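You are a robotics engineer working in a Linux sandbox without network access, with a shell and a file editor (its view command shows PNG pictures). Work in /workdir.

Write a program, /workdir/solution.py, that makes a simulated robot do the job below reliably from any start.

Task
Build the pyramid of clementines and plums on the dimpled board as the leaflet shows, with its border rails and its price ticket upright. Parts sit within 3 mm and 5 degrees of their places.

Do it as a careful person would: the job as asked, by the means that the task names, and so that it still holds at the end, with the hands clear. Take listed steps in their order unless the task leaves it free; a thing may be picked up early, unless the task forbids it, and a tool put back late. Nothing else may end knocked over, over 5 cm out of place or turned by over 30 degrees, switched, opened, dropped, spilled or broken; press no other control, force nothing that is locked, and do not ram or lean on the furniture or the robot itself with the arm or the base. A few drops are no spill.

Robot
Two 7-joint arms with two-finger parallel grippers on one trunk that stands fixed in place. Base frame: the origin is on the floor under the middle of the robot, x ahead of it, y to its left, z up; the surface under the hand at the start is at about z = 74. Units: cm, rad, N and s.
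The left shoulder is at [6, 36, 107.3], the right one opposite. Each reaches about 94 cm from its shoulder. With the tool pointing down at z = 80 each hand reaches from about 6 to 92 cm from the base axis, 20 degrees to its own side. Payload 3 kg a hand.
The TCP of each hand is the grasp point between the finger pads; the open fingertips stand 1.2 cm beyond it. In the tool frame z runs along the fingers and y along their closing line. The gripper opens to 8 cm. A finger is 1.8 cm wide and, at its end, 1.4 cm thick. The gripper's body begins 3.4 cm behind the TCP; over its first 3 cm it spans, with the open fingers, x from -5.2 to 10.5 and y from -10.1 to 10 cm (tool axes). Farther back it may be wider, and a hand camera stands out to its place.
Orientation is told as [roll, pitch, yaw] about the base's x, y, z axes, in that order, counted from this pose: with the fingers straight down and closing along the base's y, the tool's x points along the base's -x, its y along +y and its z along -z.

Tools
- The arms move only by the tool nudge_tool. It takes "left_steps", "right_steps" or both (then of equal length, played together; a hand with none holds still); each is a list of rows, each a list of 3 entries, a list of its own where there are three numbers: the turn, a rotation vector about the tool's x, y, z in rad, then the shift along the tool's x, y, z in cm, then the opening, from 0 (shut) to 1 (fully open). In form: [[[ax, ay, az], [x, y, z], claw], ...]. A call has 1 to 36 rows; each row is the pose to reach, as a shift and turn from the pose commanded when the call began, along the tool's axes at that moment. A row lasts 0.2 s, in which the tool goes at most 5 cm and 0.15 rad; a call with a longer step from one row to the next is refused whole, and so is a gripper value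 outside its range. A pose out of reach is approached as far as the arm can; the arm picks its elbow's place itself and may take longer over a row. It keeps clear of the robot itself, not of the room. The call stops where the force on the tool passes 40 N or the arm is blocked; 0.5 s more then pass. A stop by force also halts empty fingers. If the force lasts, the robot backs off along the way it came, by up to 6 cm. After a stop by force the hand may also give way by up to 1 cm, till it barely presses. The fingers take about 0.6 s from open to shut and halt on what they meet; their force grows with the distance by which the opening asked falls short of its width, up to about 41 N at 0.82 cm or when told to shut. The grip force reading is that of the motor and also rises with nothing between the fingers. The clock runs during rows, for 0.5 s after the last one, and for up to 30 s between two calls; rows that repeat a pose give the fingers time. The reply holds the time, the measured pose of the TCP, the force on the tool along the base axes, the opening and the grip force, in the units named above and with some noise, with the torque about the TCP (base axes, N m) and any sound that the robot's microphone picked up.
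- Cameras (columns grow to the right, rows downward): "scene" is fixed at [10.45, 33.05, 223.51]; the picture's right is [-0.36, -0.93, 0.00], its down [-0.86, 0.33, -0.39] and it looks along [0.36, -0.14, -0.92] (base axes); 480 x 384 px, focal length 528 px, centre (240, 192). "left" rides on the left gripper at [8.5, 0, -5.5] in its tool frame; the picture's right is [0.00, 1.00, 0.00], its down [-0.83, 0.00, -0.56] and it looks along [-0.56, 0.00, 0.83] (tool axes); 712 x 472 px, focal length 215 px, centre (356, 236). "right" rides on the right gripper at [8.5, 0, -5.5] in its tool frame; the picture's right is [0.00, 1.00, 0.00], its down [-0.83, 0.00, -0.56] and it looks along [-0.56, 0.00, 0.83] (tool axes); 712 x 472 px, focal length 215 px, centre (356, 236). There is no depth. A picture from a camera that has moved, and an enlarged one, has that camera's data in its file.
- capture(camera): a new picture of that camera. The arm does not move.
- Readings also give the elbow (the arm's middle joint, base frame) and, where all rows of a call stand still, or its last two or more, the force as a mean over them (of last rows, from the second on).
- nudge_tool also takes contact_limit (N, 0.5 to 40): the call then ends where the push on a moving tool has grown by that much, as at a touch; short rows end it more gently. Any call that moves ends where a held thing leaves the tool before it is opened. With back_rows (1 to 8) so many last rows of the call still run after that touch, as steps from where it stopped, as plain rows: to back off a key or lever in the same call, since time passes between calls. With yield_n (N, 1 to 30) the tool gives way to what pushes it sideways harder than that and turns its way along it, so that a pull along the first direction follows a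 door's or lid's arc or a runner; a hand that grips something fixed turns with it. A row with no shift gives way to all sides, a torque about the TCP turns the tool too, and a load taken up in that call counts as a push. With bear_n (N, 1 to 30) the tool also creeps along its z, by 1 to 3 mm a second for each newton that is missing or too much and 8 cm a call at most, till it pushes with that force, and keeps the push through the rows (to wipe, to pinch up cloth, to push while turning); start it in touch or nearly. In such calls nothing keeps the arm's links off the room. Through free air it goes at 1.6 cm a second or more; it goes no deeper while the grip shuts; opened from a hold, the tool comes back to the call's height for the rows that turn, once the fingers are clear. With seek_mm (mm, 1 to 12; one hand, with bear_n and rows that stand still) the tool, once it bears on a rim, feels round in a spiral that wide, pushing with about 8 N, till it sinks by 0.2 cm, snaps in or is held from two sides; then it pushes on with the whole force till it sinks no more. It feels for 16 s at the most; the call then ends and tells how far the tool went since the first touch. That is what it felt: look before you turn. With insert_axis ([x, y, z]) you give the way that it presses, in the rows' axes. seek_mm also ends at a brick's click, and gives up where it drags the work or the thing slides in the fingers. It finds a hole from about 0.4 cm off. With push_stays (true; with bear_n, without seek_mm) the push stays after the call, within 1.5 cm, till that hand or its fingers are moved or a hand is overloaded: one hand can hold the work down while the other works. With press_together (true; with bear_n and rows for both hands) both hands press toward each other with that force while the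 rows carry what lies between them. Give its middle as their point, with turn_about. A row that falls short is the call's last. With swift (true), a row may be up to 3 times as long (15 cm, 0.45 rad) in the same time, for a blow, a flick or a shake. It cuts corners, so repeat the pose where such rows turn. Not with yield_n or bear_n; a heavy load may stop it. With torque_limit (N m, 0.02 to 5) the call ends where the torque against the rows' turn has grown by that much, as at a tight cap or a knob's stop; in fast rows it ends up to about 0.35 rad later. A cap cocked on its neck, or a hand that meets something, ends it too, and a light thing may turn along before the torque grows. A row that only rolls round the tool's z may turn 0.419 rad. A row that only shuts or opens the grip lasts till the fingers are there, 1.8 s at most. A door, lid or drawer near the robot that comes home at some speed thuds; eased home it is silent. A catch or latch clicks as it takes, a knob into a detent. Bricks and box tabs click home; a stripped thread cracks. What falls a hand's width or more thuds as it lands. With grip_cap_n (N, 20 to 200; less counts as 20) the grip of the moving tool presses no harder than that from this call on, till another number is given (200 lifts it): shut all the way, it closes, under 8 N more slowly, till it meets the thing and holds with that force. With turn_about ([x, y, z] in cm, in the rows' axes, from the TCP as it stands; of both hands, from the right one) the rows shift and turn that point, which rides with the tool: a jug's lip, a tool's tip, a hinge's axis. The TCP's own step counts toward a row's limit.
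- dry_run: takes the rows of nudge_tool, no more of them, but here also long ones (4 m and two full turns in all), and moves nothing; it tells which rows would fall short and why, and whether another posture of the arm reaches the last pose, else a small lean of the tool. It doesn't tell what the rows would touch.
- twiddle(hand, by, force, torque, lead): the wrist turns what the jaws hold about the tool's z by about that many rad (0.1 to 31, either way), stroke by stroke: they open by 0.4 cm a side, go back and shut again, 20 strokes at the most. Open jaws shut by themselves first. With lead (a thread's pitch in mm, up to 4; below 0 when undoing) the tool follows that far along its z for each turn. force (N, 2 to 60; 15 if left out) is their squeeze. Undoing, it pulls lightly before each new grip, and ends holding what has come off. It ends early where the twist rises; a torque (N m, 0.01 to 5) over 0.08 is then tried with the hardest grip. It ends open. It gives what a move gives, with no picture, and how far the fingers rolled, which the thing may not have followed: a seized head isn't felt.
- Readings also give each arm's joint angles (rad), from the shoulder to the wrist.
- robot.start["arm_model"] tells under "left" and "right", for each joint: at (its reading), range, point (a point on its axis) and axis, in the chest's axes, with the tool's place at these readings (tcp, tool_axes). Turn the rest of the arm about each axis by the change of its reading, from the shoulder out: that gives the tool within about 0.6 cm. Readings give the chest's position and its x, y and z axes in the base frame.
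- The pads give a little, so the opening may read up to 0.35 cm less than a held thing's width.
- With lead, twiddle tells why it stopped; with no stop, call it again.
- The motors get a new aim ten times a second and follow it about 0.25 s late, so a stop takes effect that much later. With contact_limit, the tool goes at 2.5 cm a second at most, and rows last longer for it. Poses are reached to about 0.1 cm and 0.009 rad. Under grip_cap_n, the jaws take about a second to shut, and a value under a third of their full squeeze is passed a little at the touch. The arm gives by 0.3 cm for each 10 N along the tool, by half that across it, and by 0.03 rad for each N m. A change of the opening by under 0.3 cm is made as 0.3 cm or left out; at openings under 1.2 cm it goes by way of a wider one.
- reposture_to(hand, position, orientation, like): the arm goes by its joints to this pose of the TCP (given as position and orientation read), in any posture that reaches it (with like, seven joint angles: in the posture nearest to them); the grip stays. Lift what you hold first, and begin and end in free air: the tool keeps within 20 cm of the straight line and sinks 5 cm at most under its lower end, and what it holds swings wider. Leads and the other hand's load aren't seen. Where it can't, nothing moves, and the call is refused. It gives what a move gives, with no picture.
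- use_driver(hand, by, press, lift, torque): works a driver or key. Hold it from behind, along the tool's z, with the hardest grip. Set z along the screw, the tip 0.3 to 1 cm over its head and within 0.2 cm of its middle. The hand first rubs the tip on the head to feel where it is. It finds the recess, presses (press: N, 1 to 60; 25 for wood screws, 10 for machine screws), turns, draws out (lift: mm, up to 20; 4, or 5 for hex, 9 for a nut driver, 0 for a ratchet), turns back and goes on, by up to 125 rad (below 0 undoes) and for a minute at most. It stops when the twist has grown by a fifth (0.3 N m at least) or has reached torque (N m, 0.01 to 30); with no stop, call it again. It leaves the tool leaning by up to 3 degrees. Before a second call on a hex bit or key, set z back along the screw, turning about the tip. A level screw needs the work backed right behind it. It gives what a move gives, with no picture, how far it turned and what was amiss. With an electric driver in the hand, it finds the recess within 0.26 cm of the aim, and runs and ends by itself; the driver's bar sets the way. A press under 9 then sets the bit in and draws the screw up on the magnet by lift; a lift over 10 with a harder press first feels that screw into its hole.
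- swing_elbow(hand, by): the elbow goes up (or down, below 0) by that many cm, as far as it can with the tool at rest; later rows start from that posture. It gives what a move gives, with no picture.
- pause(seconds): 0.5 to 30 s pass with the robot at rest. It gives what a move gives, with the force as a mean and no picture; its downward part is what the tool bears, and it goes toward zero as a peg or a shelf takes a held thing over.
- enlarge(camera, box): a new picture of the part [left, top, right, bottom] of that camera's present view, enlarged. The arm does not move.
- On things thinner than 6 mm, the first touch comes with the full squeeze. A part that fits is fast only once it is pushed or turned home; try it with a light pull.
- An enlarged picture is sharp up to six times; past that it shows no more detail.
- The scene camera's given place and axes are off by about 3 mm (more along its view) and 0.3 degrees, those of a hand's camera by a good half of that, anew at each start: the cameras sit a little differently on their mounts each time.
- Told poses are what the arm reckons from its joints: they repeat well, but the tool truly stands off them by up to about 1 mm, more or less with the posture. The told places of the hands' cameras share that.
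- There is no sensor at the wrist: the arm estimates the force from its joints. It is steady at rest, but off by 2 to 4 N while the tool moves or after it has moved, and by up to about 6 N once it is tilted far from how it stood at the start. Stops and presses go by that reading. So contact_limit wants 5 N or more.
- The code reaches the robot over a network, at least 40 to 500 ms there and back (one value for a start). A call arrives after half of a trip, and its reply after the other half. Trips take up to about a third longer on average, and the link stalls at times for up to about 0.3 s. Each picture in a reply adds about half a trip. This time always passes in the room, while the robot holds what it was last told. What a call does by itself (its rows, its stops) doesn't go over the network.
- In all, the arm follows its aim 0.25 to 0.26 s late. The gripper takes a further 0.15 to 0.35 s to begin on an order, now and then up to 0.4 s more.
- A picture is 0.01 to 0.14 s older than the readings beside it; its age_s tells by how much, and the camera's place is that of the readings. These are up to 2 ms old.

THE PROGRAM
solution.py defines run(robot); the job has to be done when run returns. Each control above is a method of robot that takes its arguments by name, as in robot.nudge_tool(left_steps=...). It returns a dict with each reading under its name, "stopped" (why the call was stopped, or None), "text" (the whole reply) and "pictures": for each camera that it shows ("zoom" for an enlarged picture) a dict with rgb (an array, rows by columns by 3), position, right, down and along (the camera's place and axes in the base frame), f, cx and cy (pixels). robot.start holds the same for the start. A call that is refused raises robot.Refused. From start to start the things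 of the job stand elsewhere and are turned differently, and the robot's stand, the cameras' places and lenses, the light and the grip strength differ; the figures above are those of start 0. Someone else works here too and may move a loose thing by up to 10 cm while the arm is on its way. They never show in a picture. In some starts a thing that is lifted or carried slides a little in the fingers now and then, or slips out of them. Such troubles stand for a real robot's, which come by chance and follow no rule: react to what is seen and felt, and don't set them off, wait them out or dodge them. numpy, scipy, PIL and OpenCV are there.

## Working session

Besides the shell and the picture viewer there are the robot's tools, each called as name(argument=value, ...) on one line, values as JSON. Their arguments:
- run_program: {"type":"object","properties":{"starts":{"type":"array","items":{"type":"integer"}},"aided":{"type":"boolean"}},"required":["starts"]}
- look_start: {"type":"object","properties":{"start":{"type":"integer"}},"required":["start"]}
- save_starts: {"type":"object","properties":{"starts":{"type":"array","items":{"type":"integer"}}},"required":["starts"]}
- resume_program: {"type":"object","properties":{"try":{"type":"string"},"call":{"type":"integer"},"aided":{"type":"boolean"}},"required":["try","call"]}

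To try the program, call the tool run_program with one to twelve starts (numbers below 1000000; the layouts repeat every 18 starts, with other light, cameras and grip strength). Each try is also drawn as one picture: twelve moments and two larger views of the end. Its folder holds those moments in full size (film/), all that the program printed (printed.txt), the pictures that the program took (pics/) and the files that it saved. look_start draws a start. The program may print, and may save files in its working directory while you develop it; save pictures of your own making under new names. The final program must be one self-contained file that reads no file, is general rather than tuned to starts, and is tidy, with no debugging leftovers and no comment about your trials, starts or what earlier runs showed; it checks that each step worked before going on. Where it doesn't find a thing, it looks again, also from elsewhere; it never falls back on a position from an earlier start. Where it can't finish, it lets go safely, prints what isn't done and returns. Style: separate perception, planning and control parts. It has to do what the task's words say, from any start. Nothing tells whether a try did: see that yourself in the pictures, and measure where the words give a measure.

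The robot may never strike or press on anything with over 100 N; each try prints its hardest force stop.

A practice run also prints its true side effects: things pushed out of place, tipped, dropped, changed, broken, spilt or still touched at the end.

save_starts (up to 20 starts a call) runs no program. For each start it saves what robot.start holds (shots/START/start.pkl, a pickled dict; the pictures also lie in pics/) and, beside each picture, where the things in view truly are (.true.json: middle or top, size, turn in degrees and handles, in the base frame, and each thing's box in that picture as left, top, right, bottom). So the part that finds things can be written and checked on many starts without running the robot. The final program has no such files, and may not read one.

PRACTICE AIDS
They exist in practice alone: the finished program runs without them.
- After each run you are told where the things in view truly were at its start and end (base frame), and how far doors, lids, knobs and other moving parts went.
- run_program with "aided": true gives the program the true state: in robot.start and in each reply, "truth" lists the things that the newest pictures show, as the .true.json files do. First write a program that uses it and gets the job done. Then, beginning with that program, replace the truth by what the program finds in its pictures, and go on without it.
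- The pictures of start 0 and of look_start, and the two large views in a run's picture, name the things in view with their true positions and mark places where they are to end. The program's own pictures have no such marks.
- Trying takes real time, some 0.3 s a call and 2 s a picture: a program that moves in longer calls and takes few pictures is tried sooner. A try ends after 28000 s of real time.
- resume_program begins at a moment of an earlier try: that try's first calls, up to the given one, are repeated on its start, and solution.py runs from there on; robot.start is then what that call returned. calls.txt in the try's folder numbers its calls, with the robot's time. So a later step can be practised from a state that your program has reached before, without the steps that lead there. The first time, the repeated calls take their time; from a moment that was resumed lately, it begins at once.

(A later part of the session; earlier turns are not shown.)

run_program(starts=[321,324,325,326,327,328,329,330], aided=false)

```text
start 321: the program ran to its end; ended at 761 s after 380 calls; force stops 0; side effects: none; picture: runs/048_start321/film.png
truly, at the start (base frame, cm): dimpled display board middle [47.4, 9.4, 76.7], turned 93.0 degrees; green border rail middle [34.9, -16.1, 75.4], turned 70.0 degrees; green border rail middle [42.0, -18.0, 75.4], turned -90.0 degrees; white border rail middle [46.8, -22.2, 75.4], turned -95.0 degrees; white border rail middle [52.4, -18.0, 75.4], turned -90.0 degrees; clementine middle [41.9, 64.5, 76.4], turned 130.0 degrees; clementine middle [33.6, 41.3, 76.4], turned -102.0 degrees; clementine middle [43.6, 35.6, 77.1], turned 95.0 degrees; clementine middle [43.5, 28.7, 77.1], turned 12.0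 degrees; clementine middle [60.4, 58.1, 76.4], turned -119.0 degrees; clementine middle [50.3, 42.4, 77.1], turned 48.0 degrees; clementine middle [31.1, 52.9, 76.4], turned -168.0 degrees; clementine middle [73.0, 48.8, 76.4], turned 132.0 degrees; clementine middle [72.1, 37.7, 76.4], turned 67.0 degrees; clementine middle [57.2, 42.4, 77.1], turned -90.0 degrees; plum middle [59.8, -9.6, 77.1], turned 142.0 degrees
truly, at the end (base frame, cm): dimpled display board middle [45.1, 9.4, 76.7], turned 93.0 degrees; green border rail middle [34.4, 8.7, 77.6], turned 93.0 degrees; green border rail middle [53.2, 9.8, 77.6], turned -87.0 degrees; white border rail middle [44.3, -0.1, 77.6], turned -177.0 degrees; white border rail middle [43.3, 18.7, 77.6], turned -176.0 degrees; clementine middle [49.7, 4.1, 78.3], turned 102.0 degrees; clementine middle [44.1, 3.7, 78.3], turned -61.0 degrees; clementine middle [43.5, 14.9, 78.3], turned 38.0 degrees; clementine middle [38.2, 9.0, 78.3], turned 45.0 degrees; clementine middle [49.1, 15.3, 78.3], turned -113.0 degrees; clementine middle [49.3, 9.6, 78.3], turned 19.0 degrees; clementine middle [38.5, 3.3, 78.3], turned 108.0 degrees; clementine middle [43.9, 9.4, 78.3], turned 107.0 degrees; clementine middle [43.7, 9.2, 84.4], turned 49.0 degrees; clementine middle [38.0, 14.6, 78.3], turned -57.0 degrees; plum middle [40.9, 12.0, 81.4], turned 98.0 degrees
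The pyramid is built.
SUMMARY 380 calls 760 s

start 324: the program ran to its end; ended at 800 s after 390 calls; force stops 0; side effects: none; picture: runs/048_start324/film.png
truly, at the start (base frame, cm): dimpled display board middle [62.3, 8.2, 76.7], turned -93.0 degrees; green border rail middle [51.6, -25.6, 75.4], turned -84.0 degrees; green border rail middle [57.9, -22.1, 75.4], turned -88.0 degrees; white border rail middle [62.2, -21.4, 75.4], turned -89.0 degrees; white border rail middle [66.4, -21.7, 75.4], turned -90.0 degrees; clementine middle [57.0, 46.2, 77.1], turned -161.0 degrees; clementine middle [57.0, 39.4, 77.1], turned -160.0 degrees; clementine middle [48.3, 40.0, 76.4], turned 46.0 degrees; clementine middle [48.5, 27.6, 76.4], turned -134.0 degrees; clementine middle [63.8, 46.2, 77.1], turned -71.0 degrees; clementine middle [48.9, 48.0, 76.4], turned 1.0 degrees; clementine middle [63.7, 32.6, 77.1], turned 57.0 degrees; clementine middle [63.8, 25.8, 77.1], turned -74.0 degrees; clementine middle [71.9, 56.8, 76.4], turned -7.0 degrees; clementine middle [89.5, 33.1, 76.4], turned 53.0 degrees; plum middle [85.9, -21.3, 76.4], turned -134.0 degrees
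truly, at the end (base frame, cm): dimpled display board middle [59.9, 8.2, 76.7], turned -93.0 degrees; green border rail middle [51.8, 8.6, 77.6], turned -93.0 degrees; green border rail middle [70.6, 7.7, 77.6], turned -93.0 degrees; white border rail middle [61.6, 17.6, 77.6], turned 177.0 degrees; white border rail middle [60.8, -1.2, 77.6], turned -3.0 degrees; clementine middle [55.9, 14.0, 78.3], turned -164.0 degrees; clementine middle [66.8, 8.0, 78.3], turned -100.0 degrees; clementine middle [55.3, 2.8, 78.3], turned -34.0 degrees; clementine middle [61.0, 2.5, 78.3], turned 163.0 degrees; clementine middle [61.2, 8.2, 78.3], turned -74.0 degrees; clementine middle [66.5, 2.3, 78.3], turned -2.0 degrees; clementine middle [61.4, 13.8, 78.3], turned 52.0 degrees; clementine middle [55.6, 8.4, 78.3], turned -46.0 degrees; clementine middle [67.1, 13.5, 78.3], turned -2.0 degrees; clementine middle [61.2, 8.2, 84.3], turned 37.0 degrees; plum middle [64.2, 10.9, 81.3], turned -144.0 degrees
[28 78] lost green rail [ 52.75 -25.77  74.  ]
The pyramid is built.
SUMMARY 390 calls 800 s

start 325: the program ran to its end; ended at 770 s after 388 calls; force stops 0; side effects: none; picture: runs/048_start325/film.png
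truly, at the start (base frame, cm): dimpled display board middle [60.7, 14.2, 76.7], turned 1.0 degrees; green border rail middle [52.0, -18.1, 75.4], turned -96.0 degrees; green border rail middle [57.6, -11.6, 75.4], turned -95.0 degrees; white border rail middle [62.8, -13.7, 75.4], turned -94.0 degrees; white border rail middle [67.9, -12.7, 75.4], turned -92.0 degrees; clementine middle [56.5, 69.4, 76.4], turned 101.0 degrees; clementine middle [49.1, 57.8, 76.4], turned -118.0 degrees; clementine middle [58.4, 40.9, 77.1], turned 96.0 degrees; clementine middle [58.5, 34.1, 77.1], turned 14.0 degrees; clementine middle [64.8, 54.7, 77.1], turned -70.0 degrees; clementine middle [64.9, 47.9, 77.1], turned 50.0 degrees; clementine middle [65.1, 41.1, 77.1], turned 58.0 degrees; clementine middle [86.2, 59.1, 76.4], turned -96.0 degrees; clementine middle [63.9, 66.8, 76.4], turned 171.0 degrees; clementine middle [48.5, 34.5, 76.4], turned -6.0 degrees; plum middle [76.3, -8.0, 77.1], turned 143.0 degrees
truly, at the end (base frame, cm): dimpled display board middle [60.4, 14.2, 76.7], turned 1.0 degrees; green border rail middle [60.6, 6.2, 77.6], turned -179.0 degrees; green border rail middle [60.2, 24.9, 77.6], turned -179.0 degrees; white border rail middle [50.9, 15.4, 77.6], turned -89.0 degrees; white border rail middle [69.7, 15.7, 77.6], turned -89.0 degrees; clementine middle [60.4, 15.5, 84.3], turned 42.0 degrees; clementine middle [60.4, 15.6, 78.3], turned -118.0 degrees; clementine middle [60.5, 10.0, 78.3], turned 68.0 degrees; clementine middle [54.7, 15.4, 78.3], turned 47.0 degrees; clementine middle [54.8, 9.8, 78.4], turned -65.0 degrees; clementine middle [54.6, 21.0, 78.3], turned 50.0 degrees; clementine middle [66.0, 15.7, 78.3], turned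 119.0 degrees; clementine middle [65.8, 21.3, 78.3], turned -99.0 degrees; clementine middle [66.1, 10.1, 78.3], turned 164.0 degrees; clementine middle [60.2, 21.2, 78.3], turned -67.0 degrees; plum middle [57.5, 18.3, 81.3], turned 125.0 degrees
The pyramid is built.
SUMMARY 388 calls 770 s

start 326: the program ran to its end; ended at 934 s after 473 calls; force stops 0; side effects: py plum10 on the floor; py plum10 broken; picture: runs/048_start326/film.png
truly, at the start (base frame, cm): dimpled display board middle [53.3, 8.1, 76.7], turned -92.0 degrees; green border rail middle [38.8, -16.0, 75.4], turned -89.0 degrees; green border rail middle [47.6, -37.1, 75.4], turned -172.0 degrees; white border rail middle [43.1, -15.7, 75.4], turned -94.0 degrees; white border rail middle [50.7, -22.0, 75.4], turned -97.0 degrees; clementine middle [39.5, 53.1, 76.4], turned 146.0 degrees; clementine middle [79.4, 48.2, 76.4], turned 79.0 degrees; clementine middle [48.9, 36.4, 77.1], turned 96.0 degrees; clementine middle [40.0, 28.2, 76.4], turned -37.0 degrees; clementine middle [55.3, 50.1, 77.1], turned -69.0 degrees; clementine middle [55.8, 64.3, 76.4], turned 164.0 degrees; clementine middle [55.5, 36.5, 77.1], turned 58.0 degrees; clementine middle [55.7, 29.7, 77.1], turned -73.0 degrees; clementine middle [74.1, 60.8, 76.4], turned -90.0 degrees; clementine middle [62.2, 43.5, 77.1], turned -89.0 degrees; plum middle [65.3, -9.8, 77.1], turned 145.0 degrees
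truly, at the end (base frame, cm): dimpled display board middle [50.1, 8.2, 76.7], turned -92.0 degrees; green border rail middle [60.7, 7.9, 77.6], turned -92.0 degrees; green border rail middle [42.0, 8.4, 77.6], turned -92.0 degrees; white border rail middle [51.1, -1.2, 77.6], turned 178.0 degrees; white border rail middle [51.7, 17.5, 77.6], turned 178.0 degrees; clementine middle [51.4, 8.1, 78.3], turned 144.0 degrees; clementine middle [79.4, 48.2, 76.4], turned 79.0 degrees; clementine middle [51.6, 13.8, 78.3], turned 65.0 degrees; clementine middle [45.8, 8.3, 78.3], turned -39.0 degrees; clementine middle [45.9, 13.9, 78.3], turned -71.0 degrees; clementine middle [57.2, 13.5, 78.3], turned 149.0 degrees; clementine middle [57.0, 7.9, 78.3], turned 116.0 degrees; clementine middle [51.3, 2.5, 78.3], turned -105.0 degrees; clementine middle [56.8, 2.4, 78.3], turned -86.0 degrees; clementine middle [45.7, 2.7, 78.3], turned -118.0 degrees; plum middle [48.6, 5.4, 81.3], turned 142.0 degrees
[290 604] lost plum [ 73.41 -16.74  80.78]
[313 650] lost plum [ 73.29 -21.77  81.56]
[346 710] lost plum [ 62.6  -41.61  78.8 ]
Not finished: the plum could not be put in its place.  Still to be placed: plum, plum, clementine, t
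SUMMARY 473 calls 934 s

start 327: the program ran to its end; ended at 737 s after 391 calls; force stops 0; side effects: none; picture: runs/048_start327/film.png
truly, at the start (base frame, cm): dimpled display board middle [62.0, 5.3, 76.7], turned 87.0 degrees; green border rail middle [52.1, -20.8, 75.4], turned -96.0 degrees; green border rail middle [57.6, -20.6, 75.4], turned -91.0 degrees; white border rail middle [61.7, -22.4, 75.4], turned -90.0 degrees; white border rail middle [67.0, -21.1, 75.4], turned -92.0 degrees; clementine middle [57.0, 46.2, 77.1], turned -161.0 degrees; clementine middle [47.9, 27.7, 76.4], turned -81.0 degrees; clementine middle [57.0, 32.6, 77.1], turned 95.0 degrees; clementine middle [57.0, 25.8, 77.1], turned 13.0 degrees; clementine middle [61.6, 57.1, 76.4], turned 157.0 degrees; clementine middle [51.0, 56.2, 76.4], turned 89.0 degrees; clementine middle [63.7, 32.6, 77.1], turned 57.0 degrees; clementine middle [86.9, 41.2, 76.4], turned 160.0 degrees; clementine middle [48.7, 45.8, 76.4], turned 0.0 degrees; clementine middle [70.6, 39.4, 77.1], turned -90.0 degrees; plum middle [85.3, -38.0, 76.4], turned -163.0 degrees
truly, at the end (base frame, cm): dimpled display board middle [59.8, 5.4, 76.7], turned 87.0 degrees; green border rail middle [49.1, 6.0, 77.6], turned -93.0 degrees; green border rail middle [67.9, 4.9, 77.6], turned -93.0 degrees; white border rail middle [58.1, -4.0, 77.6], turned -3.0 degrees; white border rail middle [59.1, 14.8, 77.6], turned -3.0 degrees; clementine middle [58.6, 5.4, 78.3], turned -164.0 degrees; clementine middle [58.2, -0.2, 78.3], turned -144.0 degrees; clementine middle [58.9, 11.1, 78.3], turned 63.0 degrees; clementine middle [52.9, 5.8, 78.3], turned 38.0 degrees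; clementine middle [64.4, 10.7, 78.3], turned 156.0 degrees; clementine middle [58.4, 5.5, 84.3], turned 86.0 degrees; clementine middle [64.1, 5.1, 78.3], turned 115.0 degrees; clementine middle [63.8, -0.5, 78.3], turned -152.0 degrees; clementine middle [53.2, 11.4, 78.3], turned -7.0 degrees; clementine middle [52.7, 0.2, 78.3], turned -119.0 degrees; plum middle [61.2, 2.4, 81.2], turned -168.0 degrees
[28 71] lost green rail [ 52.26 -20.84  74.  ]
[301 566] lost plum [ 84.46 -37.91  80.81]
The pyramid is built.
SUMMARY 391 calls 737 s

start 328: the program ran to its end; ended at 757 s after 382 calls; force stops 0; side effects: none; picture: runs/048_start328/film.png
truly, at the start (base frame, cm): dimpled display board middle [61.7, 8.1, 76.7], turned -97.0 degrees; green border rail middle [49.4, -23.6, 75.4], turned -91.0 degrees; green border rail middle [53.8, -27.0, 75.4], turned -90.0 degrees; white border rail middle [59.2, -24.0, 75.4], turned -91.0 degrees; white border rail middle [59.0, -8.8, 75.4], turned -171.0 degrees; clementine middle [82.0, 56.6, 76.4], turned 168.0 degrees; clementine middle [52.5, 56.9, 76.4], turned -110.0 degrees; clementine middle [57.0, 32.6, 77.1], turned 95.0 degrees; clementine middle [57.0, 25.8, 77.1], turned 13.0 degrees; clementine middle [46.9, 44.3, 76.4], turned -150.0 degrees; clementine middle [88.6, 37.2, 76.4], turned 96.0 degrees; clementine middle [47.1, 36.0, 76.4], turned 138.0 degrees; clementine middle [63.8, 25.8, 77.1], turned -74.0 degrees; clementine middle [66.1, 57.8, 76.4], turned 163.0 degrees; clementine middle [49.7, 26.9, 76.4], turned 55.0 degrees; plum middle [87.5, -21.3, 76.4], turned 80.0 degrees
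truly, at the end (base frame, cm): dimpled display board middle [60.0, 8.2, 76.7], turned -97.0 degrees; green border rail middle [70.6, 7.0, 77.6], turned -97.0 degrees; green border rail middle [52.0, 9.1, 77.6], turned -97.0 degrees; white border rail middle [62.4, 17.4, 77.6], turned 173.0 degrees; white border rail middle [60.2, -1.2, 77.6], turned 174.0 degrees; clementine middle [67.6, 13.0, 78.3], turned 159.0 degrees; clementine middle [61.4, 8.1, 78.3], turned -116.0 degrees; clementine middle [66.9, 7.4, 78.3], turned 147.0 degrees; clementine middle [55.8, 8.8, 78.3], turned 37.0 degrees; clementine middle [56.4, 14.3, 78.3], turned -67.0 degrees; clementine middle [61.4, 8.0, 84.3], turned 70.0 degrees; clementine middle [55.1, 3.1, 78.3], turned 116.0 degrees; clementine middle [60.6, 2.4, 78.3], turned -142.0 degrees; clementine middle [66.3, 1.7, 78.4], turned 156.0 degrees; clementine middle [62.0, 13.6, 78.3], turned 47.0 degrees; plum middle [64.4, 10.5, 81.3], turned 67.0 degrees
[75 169] lost white rail [59.66 -9.81 74.  ]
The pyramid is built.
SUMMARY 382 calls 757 s

start 329: the program ran to its end; ended at 1043 s after 462 calls; force stops 0; side effects: py plum9 broken; picture: runs/048_start329/film.png
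truly, at the start (base frame, cm): dimpled display board middle [69.5, -8.2, 76.7], turned -91.0 degrees; green border rail middle [54.5, -33.6, 75.4], turned -86.0 degrees; green border rail middle [67.7, -32.9, 75.4], turned 96.0 degrees; white border rail middle [53.3, -10.1, 75.4], turned -92.0 degrees; white border rail middle [72.4, -33.0, 75.4], turned -90.0 degrees; clementine middle [60.4, 48.7, 76.4], turned -157.0 degrees; clementine middle [83.6, 43.9, 76.4], turned -67.0 degrees; clementine middle [62.6, 21.3, 77.1], turned 92.0 degrees; clementine middle [54.3, 33.6, 76.4], turned 7.0 degrees; clementine middle [70.6, 45.5, 76.4], turned 172.0 degrees; clementine middle [69.6, 27.8, 77.1], turned 46.0 degrees; clementine middle [69.2, 21.0, 77.1], turned 54.0 degrees; clementine middle [54.0, 16.9, 76.4], turned 121.0 degrees; clementine middle [76.7, 34.3, 77.1], turned -75.0 degrees; clementine middle [92.8, 32.9, 76.4], turned 143.0 degrees; plum middle [79.1, -25.5, 77.1], turned 146.0 degrees
truly, at the end (base frame, cm): dimpled display board middle [65.3, -8.3, 76.7], turned -92.0 degrees; green border rail middle [57.2, -8.1, 77.6], turned -92.0 degrees; green border rail middle [76.0, -8.6, 77.6], turned -92.0 degrees; white border rail middle [66.9, 1.0, 77.6], turned -2.0 degrees; white border rail middle [66.4, -17.8, 77.6], turned -2.0 degrees; clementine middle [72.4, -2.8, 78.3], turned -171.0 degrees; clementine middle [72.1, -14.2, 78.3], turned 21.0 degrees; clementine middle [66.7, -2.8, 78.3], turned 93.0 degrees; clementine middle [60.7, -13.9, 78.4], turned -26.0 degrees; clementine middle [66.6, -8.4, 78.3], turned 170.0 degrees; clementine middle [72.3, -8.5, 78.3], turned 104.0 degrees; clementine middle [66.4, -13.9, 78.3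], turned 21.0 degrees; clementine middle [60.9, -8.2, 78.3], turned 118.0 degrees; clementine middle [61.2, -2.5, 78.3], turned -85.0 degrees; clementine middle [66.6, -8.4, 84.1], turned 155.0 degrees; plum middle [63.7, -11.2, 81.3], turned -169.0 degrees
[286 646] lost plum [ 78.87 -25.53  81.72]
[357 795] lost plum [ 88.13 -53.98  81.23]
The pyramid is built.
SUMMARY 462 calls 1043 s

start 330: the program ran to its end; ended at 944 s after 389 calls; force stops 0; side effects: none; picture: runs/048_start330/film.png
truly, at the start (base frame, cm): dimpled display board middle [52.1, 9.5, 76.7], turned -75.0 degrees; green border rail middle [42.9, -20.6, 75.4], turned -87.0 degrees; green border rail middle [47.0, -18.0, 75.4], turned -90.0 degrees; white border rail middle [51.8, -19.8, 75.4], turned -91.0 degrees; white border rail middle [56.4, -21.8, 75.4], turned -86.0 degrees; clementine middle [55.9, 62.1, 76.4], turned 50.0 degrees; clementine middle [38.9, 36.5, 76.4], turned 111.0 degrees; clementine middle [47.0, 37.6, 77.1], turned 95.0 degrees; clementine middle [47.0, 30.8, 77.1], turned 13.0 degrees; clementine middle [53.7, 51.2, 77.1], turned -71.0 degrees; clementine middle [38.7, 44.6, 76.4], turned 39.0 degrees; clementine middle [53.7, 37.6, 77.1], turned 57.0 degrees; clementine middle [53.8, 30.8, 77.1], turned -74.0 degrees; clementine middle [76.1, 49.8, 76.4], turned -172.0 degrees; clementine middle [76.2, 38.6, 76.4], turned -165.0 degrees; plum middle [65.3, -9.8, 77.1], turned 145.0 degrees
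truly, at the end (base frame, cm): dimpled display board middle [51.2, 9.5, 76.7], turned -75.0 degrees; green border rail middle [61.5, 12.3, 77.6], turned -75.0 degrees; green border rail middle [43.3, 7.4, 77.6], turned -75.0 degrees; white border rail middle [54.8, 0.9, 77.6], turned -164.0 degrees; white border rail middle [49.8, 18.9, 77.6], turned -165.0 degrees; clementine middle [59.3, 5.9, 78.3], turned 67.0 degrees; clementine middle [45.5, 13.8, 78.3], turned 144.0 degrees; clementine middle [47.0, 8.4, 78.3], turned 58.0 degrees; clementine middle [52.4, 10.0, 78.3], turned -69.0 degrees; clementine middle [48.4, 3.0, 78.3], turned -51.0 degrees; clementine middle [53.8, 4.4, 78.3], turned 44.0 degrees; clementine middle [50.9, 15.2, 78.3], turned 180.0 degrees; clementine middle [56.4, 16.7, 78.3], turned -174.0 degrees; clementine middle [52.4, 9.9, 84.4], turned -179.0 degrees; plum middle [49.0, 11.9, 81.4], turned 148.0 degrees; plum middle [50.4, 6.4, 81.3], turned 97.0 degrees
[255 624] lost plum [65.21 -9.76 77.29]
[262 640] lost plum [44.59 -7.28 76.26]
The pyramid is built.
SUMMARY 389 calls 943 s
```

```bash
cd /workdir && ls && ls bak src dev && md5sum bak/final_041.py solution.py && wc -l bak/final_041.py && diff -r bak/src_036 src | head -300
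```

```text
bak
dev
pics
runs
shots
solution.py
src
start0
view
bak:
final_041.py
src_034
src_036
src_before_flat
src_before_roll

dev:
ba.py
ba2.py
build.py
cap.py
digest.sh
ends.py
final.py
h1.py
hooks.py
l1.py
l2.py
last.sh
lean.py
lib0.py
load.py
m1.py
m2.py
m3.py
m4.py
m5.py
meas.py
measure.py
mkdrop.py
montage.py
over.py
p1.py
p2.py
p3.py
p4.py
plums.py
show.py
stop4.py
sub.py
t1.py
t10.py
t11.py
t12.py
t2.py
t3.py
t5.py
t6.py
t7.py
t8.py
t9.py
t_board.py
t_board2.py
t_set.py
t_shots.py
t_tab.py
t_ticket.py
t_ticket2.py
tile.py
v1.py
v2.py
v3.py
x1.py
x2.py
x3.py
x4.py

src:
a_model.py
b_vision.py
c_search.py
d_scene.py
e_plan.py
f_control.py
g_task.py
e61b25625b0b78d8b6873f969c6bbb22  bak/final_041.py
94fbbd1432f96de71fd1e81ecfa3e394  solution.py
2234 bak/final_041.py
diff -r bak/src_036/b_vision.py src/b_vision.py
336c336,337
<         options.append((weights.sum() - 0.7 * strays - 0.4 * np.log1p(3 * result.cost) - result.cost / 40, weights.mean(), result.x))
---
>         merit = weights.sum() - 0.7 * strays - 0.4 * np.log1p(3 * result.cost) - result.cost / 40
>         options.append((merit, weights.mean(), result.x))
diff -r bak/src_036/d_scene.py src/d_scene.py
151c151
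<         if thing.kind not in FRUITS or support < 0.6 or norm(change.p) > 0.3: note("  held", support, change.p, np.degrees(rotation_vector(change.R)))
---
>         if thing.kind != "clementine" or support < 0.6 or norm(change.p) > 0.3: note("  held", support, change.p, np.degrees(rotation_vector(change.R)))
diff -r bak/src_036/e_plan.py src/e_plan.py
436c436
< def plan_slide(space, side, ticket, tray_share, bias):
---
> def plan_slide(space, side, ticket, on_tray, bias):
451,452c451,452
<         share = tray_share(start.out(around) + shift)
<         if squeeze.max() > 0.3 or on_table and tray_share(way) > 0.1 or space.table.pose.into(way)[:, 0].min() < -TABLE_HALF[0]:
---
>         share = on_tray(start.out(around) + shift)
>         if squeeze.max() > 0.3 or on_table and on_tray(way) > 0.1 or space.table.pose.into(way)[:, 0].min() < -TABLE_HALF[0]:
diff -r bak/src_036/f_control.py src/f_control.py
9c9
< TOUCH_FORCE, LEAST_SQUEEZE, PINCH = 8.0, 1.5, 0.54
---
> TOUCH_FORCE, LEAST_SQUEEZE, PINCH, LIGHT_PINCHES = 8.0, 1.5, 0.54, (0.18, 0.28, 0.38, 0.48)
84c84,87
<         self.open(thing.width - PINCH if thing.kind in FRUITS or thing.flat else 0.0)
---
>         if thing.kind == "plum":
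>             self.feel_for(thing.width)
>         else:
>             self.open(thing.width - PINCH if thing.kind in FRUITS or thing.flat else 0.0)
87a91,100
> 
>     def feel_for(self, width):
>         """Shuts the fingers no farther than it takes to feel a soft thing.  As they make no small steps, each try
>         begins from wider open."""
>         for pinch in LIGHT_PINCHES:
>             self.open(width + 0.35)
>             self.open(width - pinch)
>             note("  feel", pinch, self.gap, self.squeeze)
>             if self.squeeze > 2 * LEAST_SQUEEZE:
>                 break
diff -r bak/src_036/g_task.py src/g_task.py
207c207,208
<         move = self.seize(arm, thing, move, lambda last: plan_take(scene.space(thing), arm.side, thing, target, self.bias(arm), last))
---
>         move = self.seize(arm, thing, move,
>                           lambda last: plan_take(scene.space(thing), arm.side, thing, target, self.bias(arm), last))
251a253
>         if arm.load and arm.load.kind == "plum": note("  carry", arm.gap, arm.squeeze)
429c431,432
<             carry(ticket, [holder], Pose.level(*end.p[:2], ticket.pose.p[2], ticket.pose.yaw + wrap(end.yaw - ticket.pose.yaw, np.pi)))
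---
>             yaw = ticket.pose.yaw + wrap(end.yaw - ticket.pose.yaw, np.pi)
>             carry(ticket, [holder], Pose.level(*end.p[:2], ticket.pose.p[2], yaw))
437c440,441
<         move = plan_slide(scene.space(ticket), arm.side, ticket, lambda points: tray_share(view, points, scene.things), self.bias(arm))
---
>         on_tray = functools.partial(tray_share, view, things=scene.things)
>         move = plan_slide(scene.space(ticket), arm.side, ticket, on_tray, self.bias(arm))
525,526c529,532
<         print("Not finished: %s.  Still to be placed: %s." % (reason, ", ".join(place.kind for place in job.scene.empty(PLACES))))
<     job.finish()
---
>         left = ", ".join(place.kind for place in job.scene.empty(PLACES))
>         print("Not finished: %s.  Still to be placed: %s." % (reason, left))
>     finally:
>         job.finish()
```

```bash
cd /workdir && cat dev/plums.py && python3 dev/plums.py 048 2>&1 | head -150
```

```text
import glob,re,sys
for f in sorted(glob.glob('/workdir/runs/%s_*/log.txt'%sys.argv[1])):
    out=[]; on=False
    for l in open(f):
        if 'seize' in l: on='plum' in l
        if not on: continue
        m=re.search(r'feel ([\d.]+) ([\d.]+) ([\d.]+)',l)
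        if m: out.append(('| ' if m.group(1)=='0.18' else '>')+'%s/%s'%m.groups()[1:])
        m=re.search(r'carry ([\d.]+) ([\d.]+)',l)
        if m: out.append(m.group(2))
        m=re.search(r'held ([\d.]+) \[(.*?)\]',l)
        if m: out.append('(%.2f)'%sum(float(x)**2 for x in m.group(2).split())**.5)
        if ' ! ' in l or 'lost' in l or 'failed' in l: out.append('<%s>'%l.strip()[:60])
    print(f.split('/')[-2][9:],' '.join(out))
321 <[263 532]    ! right the held thing left the tool; the comma> | 4.72/4.9 4.6 4.2 (0.09) 4.4 | 4.82/3.8 4.5 3.8 (0.04) 4.3 | 4.79/2.6 <[300 594]    ! right the held thing left the tool; the comma> >4.66/6.6 7.1 6.6 (0.10) 6.7 | 4.82/3.0 >4.75/5.4 5.6 6.0 (0.13) 5.2
324 | 4.84/3.7 3.6 4.1 (0.08) 3.5 | 4.84/3.2 2.6 2.9 (0.11) 2.6 | 4.82/2.5 >4.72/5.0 5.1 5.1 (0.09) 4.1 | 4.83/4.2 3.7 3.4 (0.15) 4.2
325 | 4.84/2.7 >4.79/3.9 3.8 3.3 (0.12) 3.2 | 4.84/3.5 3.7 3.8 (0.13) 3.4 | 4.87/2.6 >4.82/3.1 3.4 3.5 (0.12) 3.2 | 4.84/2.4 >4.82/3.5 3.4 3.6 (0.12) 3.4
326 <[264 561]    ! right the held thing left the tool; the comma> | 4.65/6.6 7.2 7.3 (0.21) 7.2 | 4.81/2.3 <[283 594]    ! right the held thing left the tool; the comma> >4.69/0.0 >4.58/0.1 >4.21/21.7 0.1 <[290 604] lost plum [ 73.41 -16.74  80.78]> <[304 631]    ! right the held thing left the tool; the comma> | 4.75/0.7 <[307 636]    ! right the held thing left the tool; the comma> >4.68/0.9 <[310 640]    ! right the held thing left the tool; the comma> >4.21/19.4 1.1 <[313 650] lost plum [ 73.29 -21.77  81.56]> <[317 659]    ! right  ['heard: thud'] off [0.03 0.01 0.01] F> <[319 660]    ! right  ['heard: thud, thud'] off [ 0.01 -0.02> | 4.79/4.3 4.2 4.6 (0.05) 4.5 <[346 710] lost plum [ 62.6  -41.61  78.8 ]> <[367 753] lost plum [ 64.17 -41.43  78.55]> <[381 775] lost plum [ 62.83 -40.89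  79.18]> <[395 798] lost plum [ 63.29 -41.72  78.71]> <[409 820] lost plum [ 63.69 -41.98  78.54]> <[423 843] lost plum [ 61.54 -40.67  79.17]> <[443 884] lost plum [ 64.55 -42.15  78.03]> <[457 906] lost plum [ 59.73 -37.66  81.11]> <[471 928] lost plum [ 60.91 -37.63  80.86]>
327 | 4.84/2.1 >4.76/4.0 3.2 3.5 (0.16) 3.7 | 4.88/3.4 2.9 2.5 (0.19) 3.3 | 4.76/9.3 <[299 563]    ! right the held thing left the tool; the comma> 0.0 <[301 566] lost plum [ 84.46 -37.91  80.81]> | 4.68/3.0 >4.74/1.7 >4.68/2.9 >4.6/6.0 6.3 5.6 (0.16) 5.1 | 4.84/4.6 4.5 4.1 (0.15) 4.1
328 | 4.81/4.2 4.4 4.2 (0.07) 4.3 <[278 534]    ! right the held thing left the tool; the comma> | 4.78/5.3 5.1 5.0 (0.20) 4.5 <[299 573]    ! right the held thing left the tool; the comma> | 4.8/2.8 >4.72/5.0 4.7 4.8 (0.26) 5.2 | 4.81/3.3 3.6 3.4 (0.16) 3.2
329 <[277 631]    ! right the held thing left the tool; the comma> | 4.79/0.0 >4.67/0.4 <[282 640]    ! right the held thing left the tool; the comma> >4.6/0.2 >4.26/18.7 0.0 <[286 646] lost plum [ 78.87 -25.53  81.72]> | 4.79/0.0 >4.67/0.0 >4.6/0.1 >4.48/0.3 <[304 679]   grip failed 4.48 [ 0.01  0.   -0.  ]> | 4.79/0.0 >4.56/3.0 <[316 700]    ! right the held thing left the tool; the comma> >4.56/4.0 4.0 3.1 (0.27) 4.1 <[333 736]    ! right the held thing left the tool; the comma> | 4.79/3.6 3.8 3.6 (0.10) 4.3 <[353 783]    ! right the held thing left the tool; the comma> | 4.48/17.4 0.0 <[357 795] lost plum [ 88.13 -53.98  81.23]> | 4.79/1.1 >4.67/3.3 <[378 839]    ! right the held thing left the tool; the comma> 3.1 3.6 (0.25) 3.6 <[398 888]    ! right the held thing left the tool; the comma> | 4.75/3.4 2.9 3.1 (0.12) 3.6
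330 | 4.69/23.1 <[254 624]    ! right the held thing left the tool; the comma> 0.6 <[255 624] lost plum [65.21 -9.76 77.29]> <[258 635]    ! right  ['heard: thud'] off [ 0.02 -0.01 -0.01> <[262 640] lost plum [44.59 -7.28 76.26]> | 4.91/3.6 3.2 3.4 (0.16) 3.1 <[286 694]    ! right the held thing left the tool; the comma> | 4.82/2.3 >4.78/3.9 4.0 3.9 (0.14) 4.1 | 4.86/2.0 >4.76/4.1 3.8 4.2 (0.13) 3.6 | 4.86/3.0 >4.79/4.0 4.4 4.2 (0.08) 3.5
```

```bash
cd /workdir && cat src/f_control.py
```

```text
# ======================================================================================================
# Control: moving one arm
# ======================================================================================================

ROW_TIME, ROWS_PER_CALL = 0.2, 30
TRAVEL_SPEED, CREEP_SPEED = 9.0, 2.4
TOUCH_FORCE, LEAST_SQUEEZE, PINCH, LIGHT_PINCHES = 8.0, 1.5, 0.54, (0.18, 0.28, 0.38, 0.48)


class Arm:
    def __init__(self, robot, side):
        self.robot, self.side, self.name = robot, side, "left" if side > 0 else "right"
        self.read(robot.start)
        self.camera, self.opening, self.load = Camera(), 1.0, None

    def read(self, reply):
        axes = Rotation.from_euler("xyz", reply[self.name + "_orientation"]).as_matrix() @ FINGERS_DOWN
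        self.pose, self.gap = Pose(reply[self.name + "_position"], axes), reply[self.name + "_finger_gap"]
        self.squeeze = reply[self.name + "_finger_force"]

    @property
    def stance(self):
        return stance_of(self.side, self.pose)

    def near(self, stance, distance=0.5, angle=0.05):
        off = self.stance - stance
        return norm(off[:3]) < distance and norm(off[3:]) < angle

    def send(self, poses, **options):
        """Plays rows to these poses and tells whether they ran to their end."""
        steps = [self.pose.inv() @ pose for pose in poses]
        rows = [[rotation_vector(step.R).tolist(), step.p.tolist(), self.opening] for step in steps]
        reply = self.robot.nudge_tool(**{self.name + "_steps": rows}, **options)
        self.read(reply)
        trace(self, reply, poses[-1])
        if reply["stopped"]:
            self.wait(1.5)
        return not reply["stopped"]

    def wait(self, seconds):
        self.read(self.robot.pause(seconds=seconds))

    def move(self, stances, **options):
        """Goes through the stances in straight lines, slowing down at each, and tells whether it got there."""
        rows, here = [], self.stance
        for stance in stances:
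            count = len(between(here, stance, TRAVEL_SPEED * ROW_TIME, 0.085)) + 1
            shares = np.arange(1, count + 1) / count
            rows += list(here + np.outer(shares ** 2 * (3 - 2 * shares), stance - here))
            here = stance
        for part in np.array_split(np.array(rows), -(-len(rows) // ROWS_PER_CALL)):
            if not self.send([stance_pose(row) for row in part], **options) or not self.near(part[-1], 1.5, 0.1):
                return False
        return True

    def creep(self, stance, limit=TOUCH_FORCE, speed=CREEP_SPEED):
        """Goes to a stance close by, ever more slowly, and stops at a touch.  Returns by how much it fell short."""
        here = self.stance
        count = len(between(here, stance, speed * ROW_TIME / 1.5, 0.025))
        rows = here + np.outer(np.sin(np.arange(1, count + 1) / count * np.pi / 2), stance - here)
        for part in np.array_split(rows, -(-count // ROWS_PER_CALL)):
            if not self.send([stance_pose(row) for row in part], contact_limit=limit):
                break
        return norm(self.pose.p - stance[:3])

    def wipe(self, shift):
        """Draws the fingertips slowly over what they touch, bearing on it."""
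        count = int(norm(shift) / (CREEP_SPEED * ROW_TIME / 1.5)) + 1
        shares = np.clip(np.arange(-2, count + 1) / count, 0, 1)
        self.send([self.pose.shifted(share * shift) for share in shares], bear_n=0.75 * TOUCH_FORCE)

    def open(self, gap):
        """Drives the fingers to a gap."""
        gap = min(gap, FULL_GAP)
        if abs(self.opening * FULL_GAP - gap) > 0.01:
            self.opening = gap / FULL_GAP
            self.send([self.pose])

    def shut(self, thing):
        """Grips a part, and tells whether it is there.  In the shut jaws fruit would bruise and a ticket held by its
        edges might buckle, so these are only pinched."""
        if thing.kind == "plum":
            self.feel_for(thing.width)
        else:
            self.open(thing.width - PINCH if thing.kind in FRUITS or thing.flat else 0.0)
        if not self.holds(thing):
            self.wait(1.0)
        return self.holds(thing)

    def feel_for(self, width):
        """Shuts the fingers no farther than it takes to feel a soft thing.  As they make no small steps, each try
        begins from wider open."""
        for pinch in LIGHT_PINCHES:
            self.open(width + 0.35)
            self.open(width - pinch)
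            note("  feel", pinch, self.gap, self.squeeze)
            if self.squeeze > 2 * LEAST_SQUEEZE:
                break

    def holds(self, thing):
        return 0.4 * thing.width < self.gap < thing.width + 0.35 and self.squeeze > LEAST_SQUEEZE

    def look(self):
        if self.load:
            self.load.pose = self.pose @ self.load.hold
        picture = self.robot.capture(camera=self.name)["pictures"][self.name]
        return View(picture, self.camera, self.pose, self.gap)
```

```bash
cd /workdir && sed -n 1,300p src/g_task.py
```

```text
# ======================================================================================================
# The task
# ======================================================================================================

MOST_SETBACKS, MOST_ROUNDS = 8, 70
AIMS = [(0, 0), (0, -0.08), (0, 0.08), (0.12, 0), (-0.12, 0), (0.1, -0.15), (-0.1, 0.15), (-0.1, -0.15), (0.1, 0.15)]


class Unable(Exception):
    """The job cannot be carried on."""


class Job:
    def __init__(self, robot):
        self.arms = [Arm(robot, side) for side in (1, -1)]
        self.scene = Scene()
        self.failed, self.vacated = [], []
        self.setbacks, self.pulled, self.swivelled, self.given_up_on = 0, 0.0, False, 0

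    # ---- getting about -------------------------------------------------------------------------------

    def go(self, arm, stance):
        """Goes to a stance by a free route, feeling its way where that runs close to the wall."""
        space = self.scene.space()
        load = arm.load.solids_at(arm.load.hold) if arm.load else []
        route = space.route(arm.side, arm.stance, stance, arm.gap, load)
        if route is None:
            note("no route", arm.stance, stance)
            return False
        for goal in route:
            start = arm.stance
            if space.near_wall(arm.side, start, goal, arm.gap, load):
                if not arm.move([goal], contact_limit=1.5 * TOUCH_FORCE):
                    return False
            elif not arm.move([goal]):
                return False
        return True

    def park(self, arm):
        rest = np.array([36.0, 42.0 * arm.side, 108.0, 0, 0, 0])
        return arm.near(rest, 3, 0.3) or self.go(arm, rest)

    def travel(self, arm, stance):
        """Goes to a stance once the other arm is out of the way."""
        return all(self.park(other) for other in self.arms if other is not arm) and self.go(arm, stance)

    def bias(self, arm):
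        return preference(arm.stance, self.failed)

    # ---- looking round -------------------------------------------------------------------------------

    def view_of(self, point, height=20.0, yaw=0.0):
        """A view of a point of the table, from the nearest place above it where the hand is clear of the leaflet."""
        table, arm = self.scene.table.pose, next((arm for arm in self.arms if arm.load), self.arms[int(point[1] < 0)])
        x, y, _ = table.into(point)
        x = np.clip(x - 3, -TABLE_HALF[0], table.into(self.scene.leaflet.pose.p)[0] - 8)
        stance = np.array([*table.out((x, np.clip(y, -50, 50), height)), yaw, -0.2, 0])
        while ease(arm.side, stance[None])[0] < 1 and norm(stance[:2] - [40, 30 * arm.side]) > 2:
            stance[:2] += unit([40, 30 * arm.side] - stance[:2])
        if self.travel(arm, stance) and not arm.load:
            arm.open(FULL_GAP)
        self.still_holds(arm)
        return arm.look()

    def overview(self):
        """A view of each half of the table."""
        views = []
        for arm in self.arms:
            x, y, _ = self.scene.table.pose.out((-6, 34 * arm.side, 0))
            self.go(arm, np.array([x, y, TABLE_Z + 33, 0, -0.25, 0]))
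            views.append(arm.look())
        return views

    def survey(self):
        scene, views = self.scene, []
        for x, y, z in ((38, 28, 112), (32, 36, 118), (36, 22, 122)):
            for arm in self.arms:
                arm.move([np.array([x, y * arm.side, z, 0, 0, 0.0])])
                views.append(arm.look())
            if scene.find_setting(views):
                break
        else:
            raise Unable("the table and the leaflet were not found")
        views += self.overview()
        self.search_board(scene.locate_board(views)[1].p)
        near = [view for arm in self.arms for view in self.calibrate(arm)]
        scene.refine_setting(views + near)
        scene.discover(views)
        note("survey", scene.table.pose.p, scene.leaflet.pose.p, scene.board.pose.p, np.degrees(scene.board.pose.yaw), "missing", scene.missing())

    def calibrate(self, arm):
        """Looks at the board with the hand turned three ways, which tells how its camera sits."""
        views = []
        for yaw in np.radians((45, -30, -105)):
            x, y, _ = self.scene.board.pose.p
            self.travel(arm, np.array([x - 2, y + 3 * arm.side, TABLE_Z + 17, arm.side * yaw, 0, 0]))
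            views.append(arm.look())
        calibrate(arm.camera, self.scene.board, views, self.scene.things)
        note("calibrated", arm.camera.offset[:3], np.degrees(arm.camera.offset[3:]), self.scene.board.pose.p)
        return views

    def search_board(self, around=None):
        """Looks for the board from high enough to see all of it; it may have been moved."""
        around = self.scene.board.pose.p if around is None else around
        for x, y, height in ((0, 0, 22), (-4, 12, 20), (-4, -12, 20), (-6, 0, 28), (0, 30, 26), (0, -30, 26)):
            if self.scene.find_board(self.view_of(around + [x, y, 0], height)):
                return
        raise Unable("the board was not found")

    def search(self):
        """Looks for the missing parts: where one was last seen, on the board, and then all over the table."""
        scene = self.scene
        points = [scene.board.pose.p] + [scene.table.pose.out((x, y, 0)) for x, y in (
            (-12, 25), (12, 30), (12, 50), (-12, 48), (-12, -25), (12, -30), (12, -50), (-12, -48), (-20, 0))]
        if scene.last_seen is not None:
            points = [scene.last_seen] + sorted(points, key=lambda point: norm(point - scene.last_seen))
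        for point in points:
            view = self.view_of(point)
            if norm((point - scene.board.pose.p)[:2]) < 12 and scene.track_board(view):
                scene.inspect([view])
            scene.track_loose(view)
            scene.discover([view])
            if not scene.missing():
                break
        self.given_up_on = scene.missing()

    def inspect(self):
        """Checks from both sides that all that was placed is still there."""
        board = self.scene.board.pose.p
        views = [self.view_of(board + Y * aside - X * 4, 19) for aside in (8, -8)]
        if not all([self.scene.track_board(view) for view in views]):
            self.search_board()
        self.scene.inspect(views)

    # ---- taking a part -------------------------------------------------------------------------------

    def choose(self, things, target):
        """The one of the things that is easiest to bring to the target, the arm for it, and the move that takes it."""
        options = []
        for thing in sorted(things, key=lambda thing: norm(thing.pose.p - target.p)):
            for arm in sorted(self.arms, key=lambda arm: -arm.side * (thing.pose.p[1] + target.p[1] / 2)):
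                move = plan_take(self.scene.space(thing), arm.side, thing, target, self.bias(arm))
                if move:
                    options.append((move.cost, thing, arm, move))
                    break
            if options and options[-1][0] < 1.5:
                break
        return min(options, key=lambda option: option[0])[1:] if options else None

    def enter(self, arm, move):
        """Brings the open hand to the gate of a move."""
        if not arm.near(move.gate, 2.5, 0.4) and not self.travel(arm, move.way[0]):
            return False
        arm.open(move.gap)
        if len(move.way) > 1:
            return arm.creep(move.gate, 1.5 * TOUCH_FORCE) < 0.5
        return arm.near(move.gate, 0.2, 0.02) or arm.move([move.gate])

    def leave(self, arm, move):
        for stance in move.way[::-1]:
            if not (arm.creep(stance, 2 * TOUCH_FORCE) < 1.0 if len(move.way) > 1 else arm.move([stance])):
                return

    def grip(self, arm, thing, move):
        """Goes from the gate down to a part and shuts the fingers on it; if that fails, opens them and goes back."""
        deeper = SKIM * thing.flat
        if arm.creep(drawn_back(move.stance, -deeper)) < 0.35 + deeper and arm.shut(thing):
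            note("  gripped", arm.gap, arm.squeeze, arm.pose.p - move.stance[:3])
            return True
        note("  grip failed", arm.gap, arm.pose.p - move.stance[:3])
        self.failed.append(move.stance)
        if arm.gap < 0.4 * thing.width:
            self.scene.felt_nothing(thing)
        arm.open(move.gap)
        self.leave(arm, move)
        return False

    def finds(self, arm, thing):
        """Brings the thing's pose up to date from the hand's view, and tells whether it is still about there."""
        if thing.place:
            return self.scene.track_board(arm.look())
        self.scene.track_loose(arm.look(), thing, max(0.7 - 0.1 * self.setbacks, 0.4))
        return thing in self.scene.things

    def seize(self, arm, thing, move, replan):
        """Looks at the thing from close by, in case it is not quite where it was, and grips it.  replan gives a new
        move from the last one.  Returns the move that has gripped it."""
        for _ in range(3):
            note(" seize", thing.kind, show(move))
            if not self.enter(arm, move):
                self.failed.append(move.stance)
                return None
            last, move = move, self.finds(arm, thing) and replan(move)
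            if move and arm.near(move.gate, 1.2, 0.15):
                return move if self.enter(arm, move) and self.grip(arm, thing, move) else None
            if len(last.way) > 1:
                self.leave(arm, last)
            if not move:
                break
        return None

    def take(self, arm, thing, target, move):
        """Lifts a part that is to go to the target."""
        scene = self.scene
        move = self.seize(arm, thing, move,
                          lambda last: plan_take(scene.space(thing), arm.side, thing, target, self.bias(arm), last))
        if not move:
            return False
        if thing.kind in RAILS and not scene.on_board(thing):
            self.vacated.append(thing.pose)
        arm.load, thing.hold = thing, move.hold.shifted(-Y * move.hold.p[1])
        if (arm.pose @ thing.hold).R[:, 0] @ thing.pose.R[:, 0] < 0:
            thing.roll = -thing.roll % 4
        if thing.kind in FRUITS and norm(move.stance[4:]) > 0.1:
            arm.move([moved(arm.stance, 0.6 * Z)])
        self.leave(arm, move)
        return self.still_holds(arm)

    def stand_up(self, giver):
        """A rail or the ticket that has rolled over changes hands until it is held from above.
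        Returns the hand that has it last."""
        plank = giver.load
        while plank.roll:
            self.scene.track_held(plank, giver.look())
            taker = self.arms[int(giver.side > 0)]
            stance, move, roll = plan_hand_over(giver.side, plank)
            note(" hand over", plank.roll, roll, show(move))
            arrived = self.travel(giver, stance)
            if not (self.still_holds(giver) and arrived and self.go(taker, move.way[0])):
                break
            taker.open(move.gap)
            if not (taker.move([move.gate]) and self.grip(taker, Thing(plank.kind, plank.pose, roll), move)):
                taker.move([move.way[0]])
                self.still_holds(giver)
                break
            giver.open(plank.width + 2.0)
            giver.move([drawn_back(stance, 20)])
            giver.load, taker.load, plank.hold, plank.roll, giver = None, plank, move.hold, roll, taker
        return giver

    def drag(self, arm, move, end):
        """Draws what the fingers have gripped over the table, lets go and rises.  Returns the hand's motion."""
        start = arm.pose
        arm.creep(end, 2.5 * TOUCH_FORCE)
        motion = arm.pose @ start.inv()
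        arm.open(min(move.gap, arm.gap + 2.0))
        arm.move([moved(arm.stance, Z * APPROACH)])
        return motion

    def still_holds(self, arm):
        if arm.load and arm.load.kind == "plum": note("  carry", arm.gap, arm.squeeze)
        if arm.load and not arm.holds(arm.load):
            arm.load.pose = arm.pose @ arm.load.hold
            self.scene.forget(arm.load)
            arm.load = None
            arm.wait(2.0)
        return bool(arm.load)

    # ---- putting a part down -------------------------------------------------------------------------

    def line_up(self, arm, goal):
        """Holds the part right above a pose on the board, as the camera sees both.  Returns the move that puts it there."""
        scene, thing, seen = self.scene, arm.load, False
        for looks in range(7):
            bias, slack = preference(arm.stance, weight=4 if seen else 1), 4 if thing.kind in FRUITS else max(looks - 1, 1)
            move = plan_put(scene.space(), arm.side, thing, thing.hold, scene.board.pose @ goal, bias)
            if not move or seen and arm.near(move.gate, 0.25 * slack, 0.01 * slack):
                return move
            note(" put", goal.p, show(move))
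            arrived = arm.move([move.gate]) if arm.near(move.gate, 1.0, 0.1) else self.travel(arm, move.gate)
            if not self.still_holds(arm):
                return None
            if arrived:
                view = arm.look()
                seen = scene.track_held(thing, view) or thing.kind in FRUITS
                if not scene.track_board(view):
                    seen = False
                    self.search_board()
                    if not arm.load:
                        return None
        return None

    def lower(self, arm, move, place):
        """Lowers the part from the gate, and tells whether it has gone into its place."""
        thing = arm.load
        arm.move([moved(move.gate, -0.3 * Z)])
        short = arm.creep(move.stance, speed=CREEP_SPEED / (1 if thing.kind in FRUITS else 2))
        if short > 0.15: note("  lowered", arm.pose.p - move.stance[:3])
        if not self.still_holds(arm) or short > 0.4:
            return False
        if thing.kind in FRUITS:
            return True
        view = arm.look()
        if not (self.scene.track_held(thing, view) and self.scene.track_board(view)):
            return False
        distance, angle = place.miss(self.scene.board, thing.pose)
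        note("  seated", ((self.scene.board.pose @ place.pose).inv() @ thing.pose).p, np.degrees(angle))
        return distance < 0.6 and angle < np.radians(3)
```

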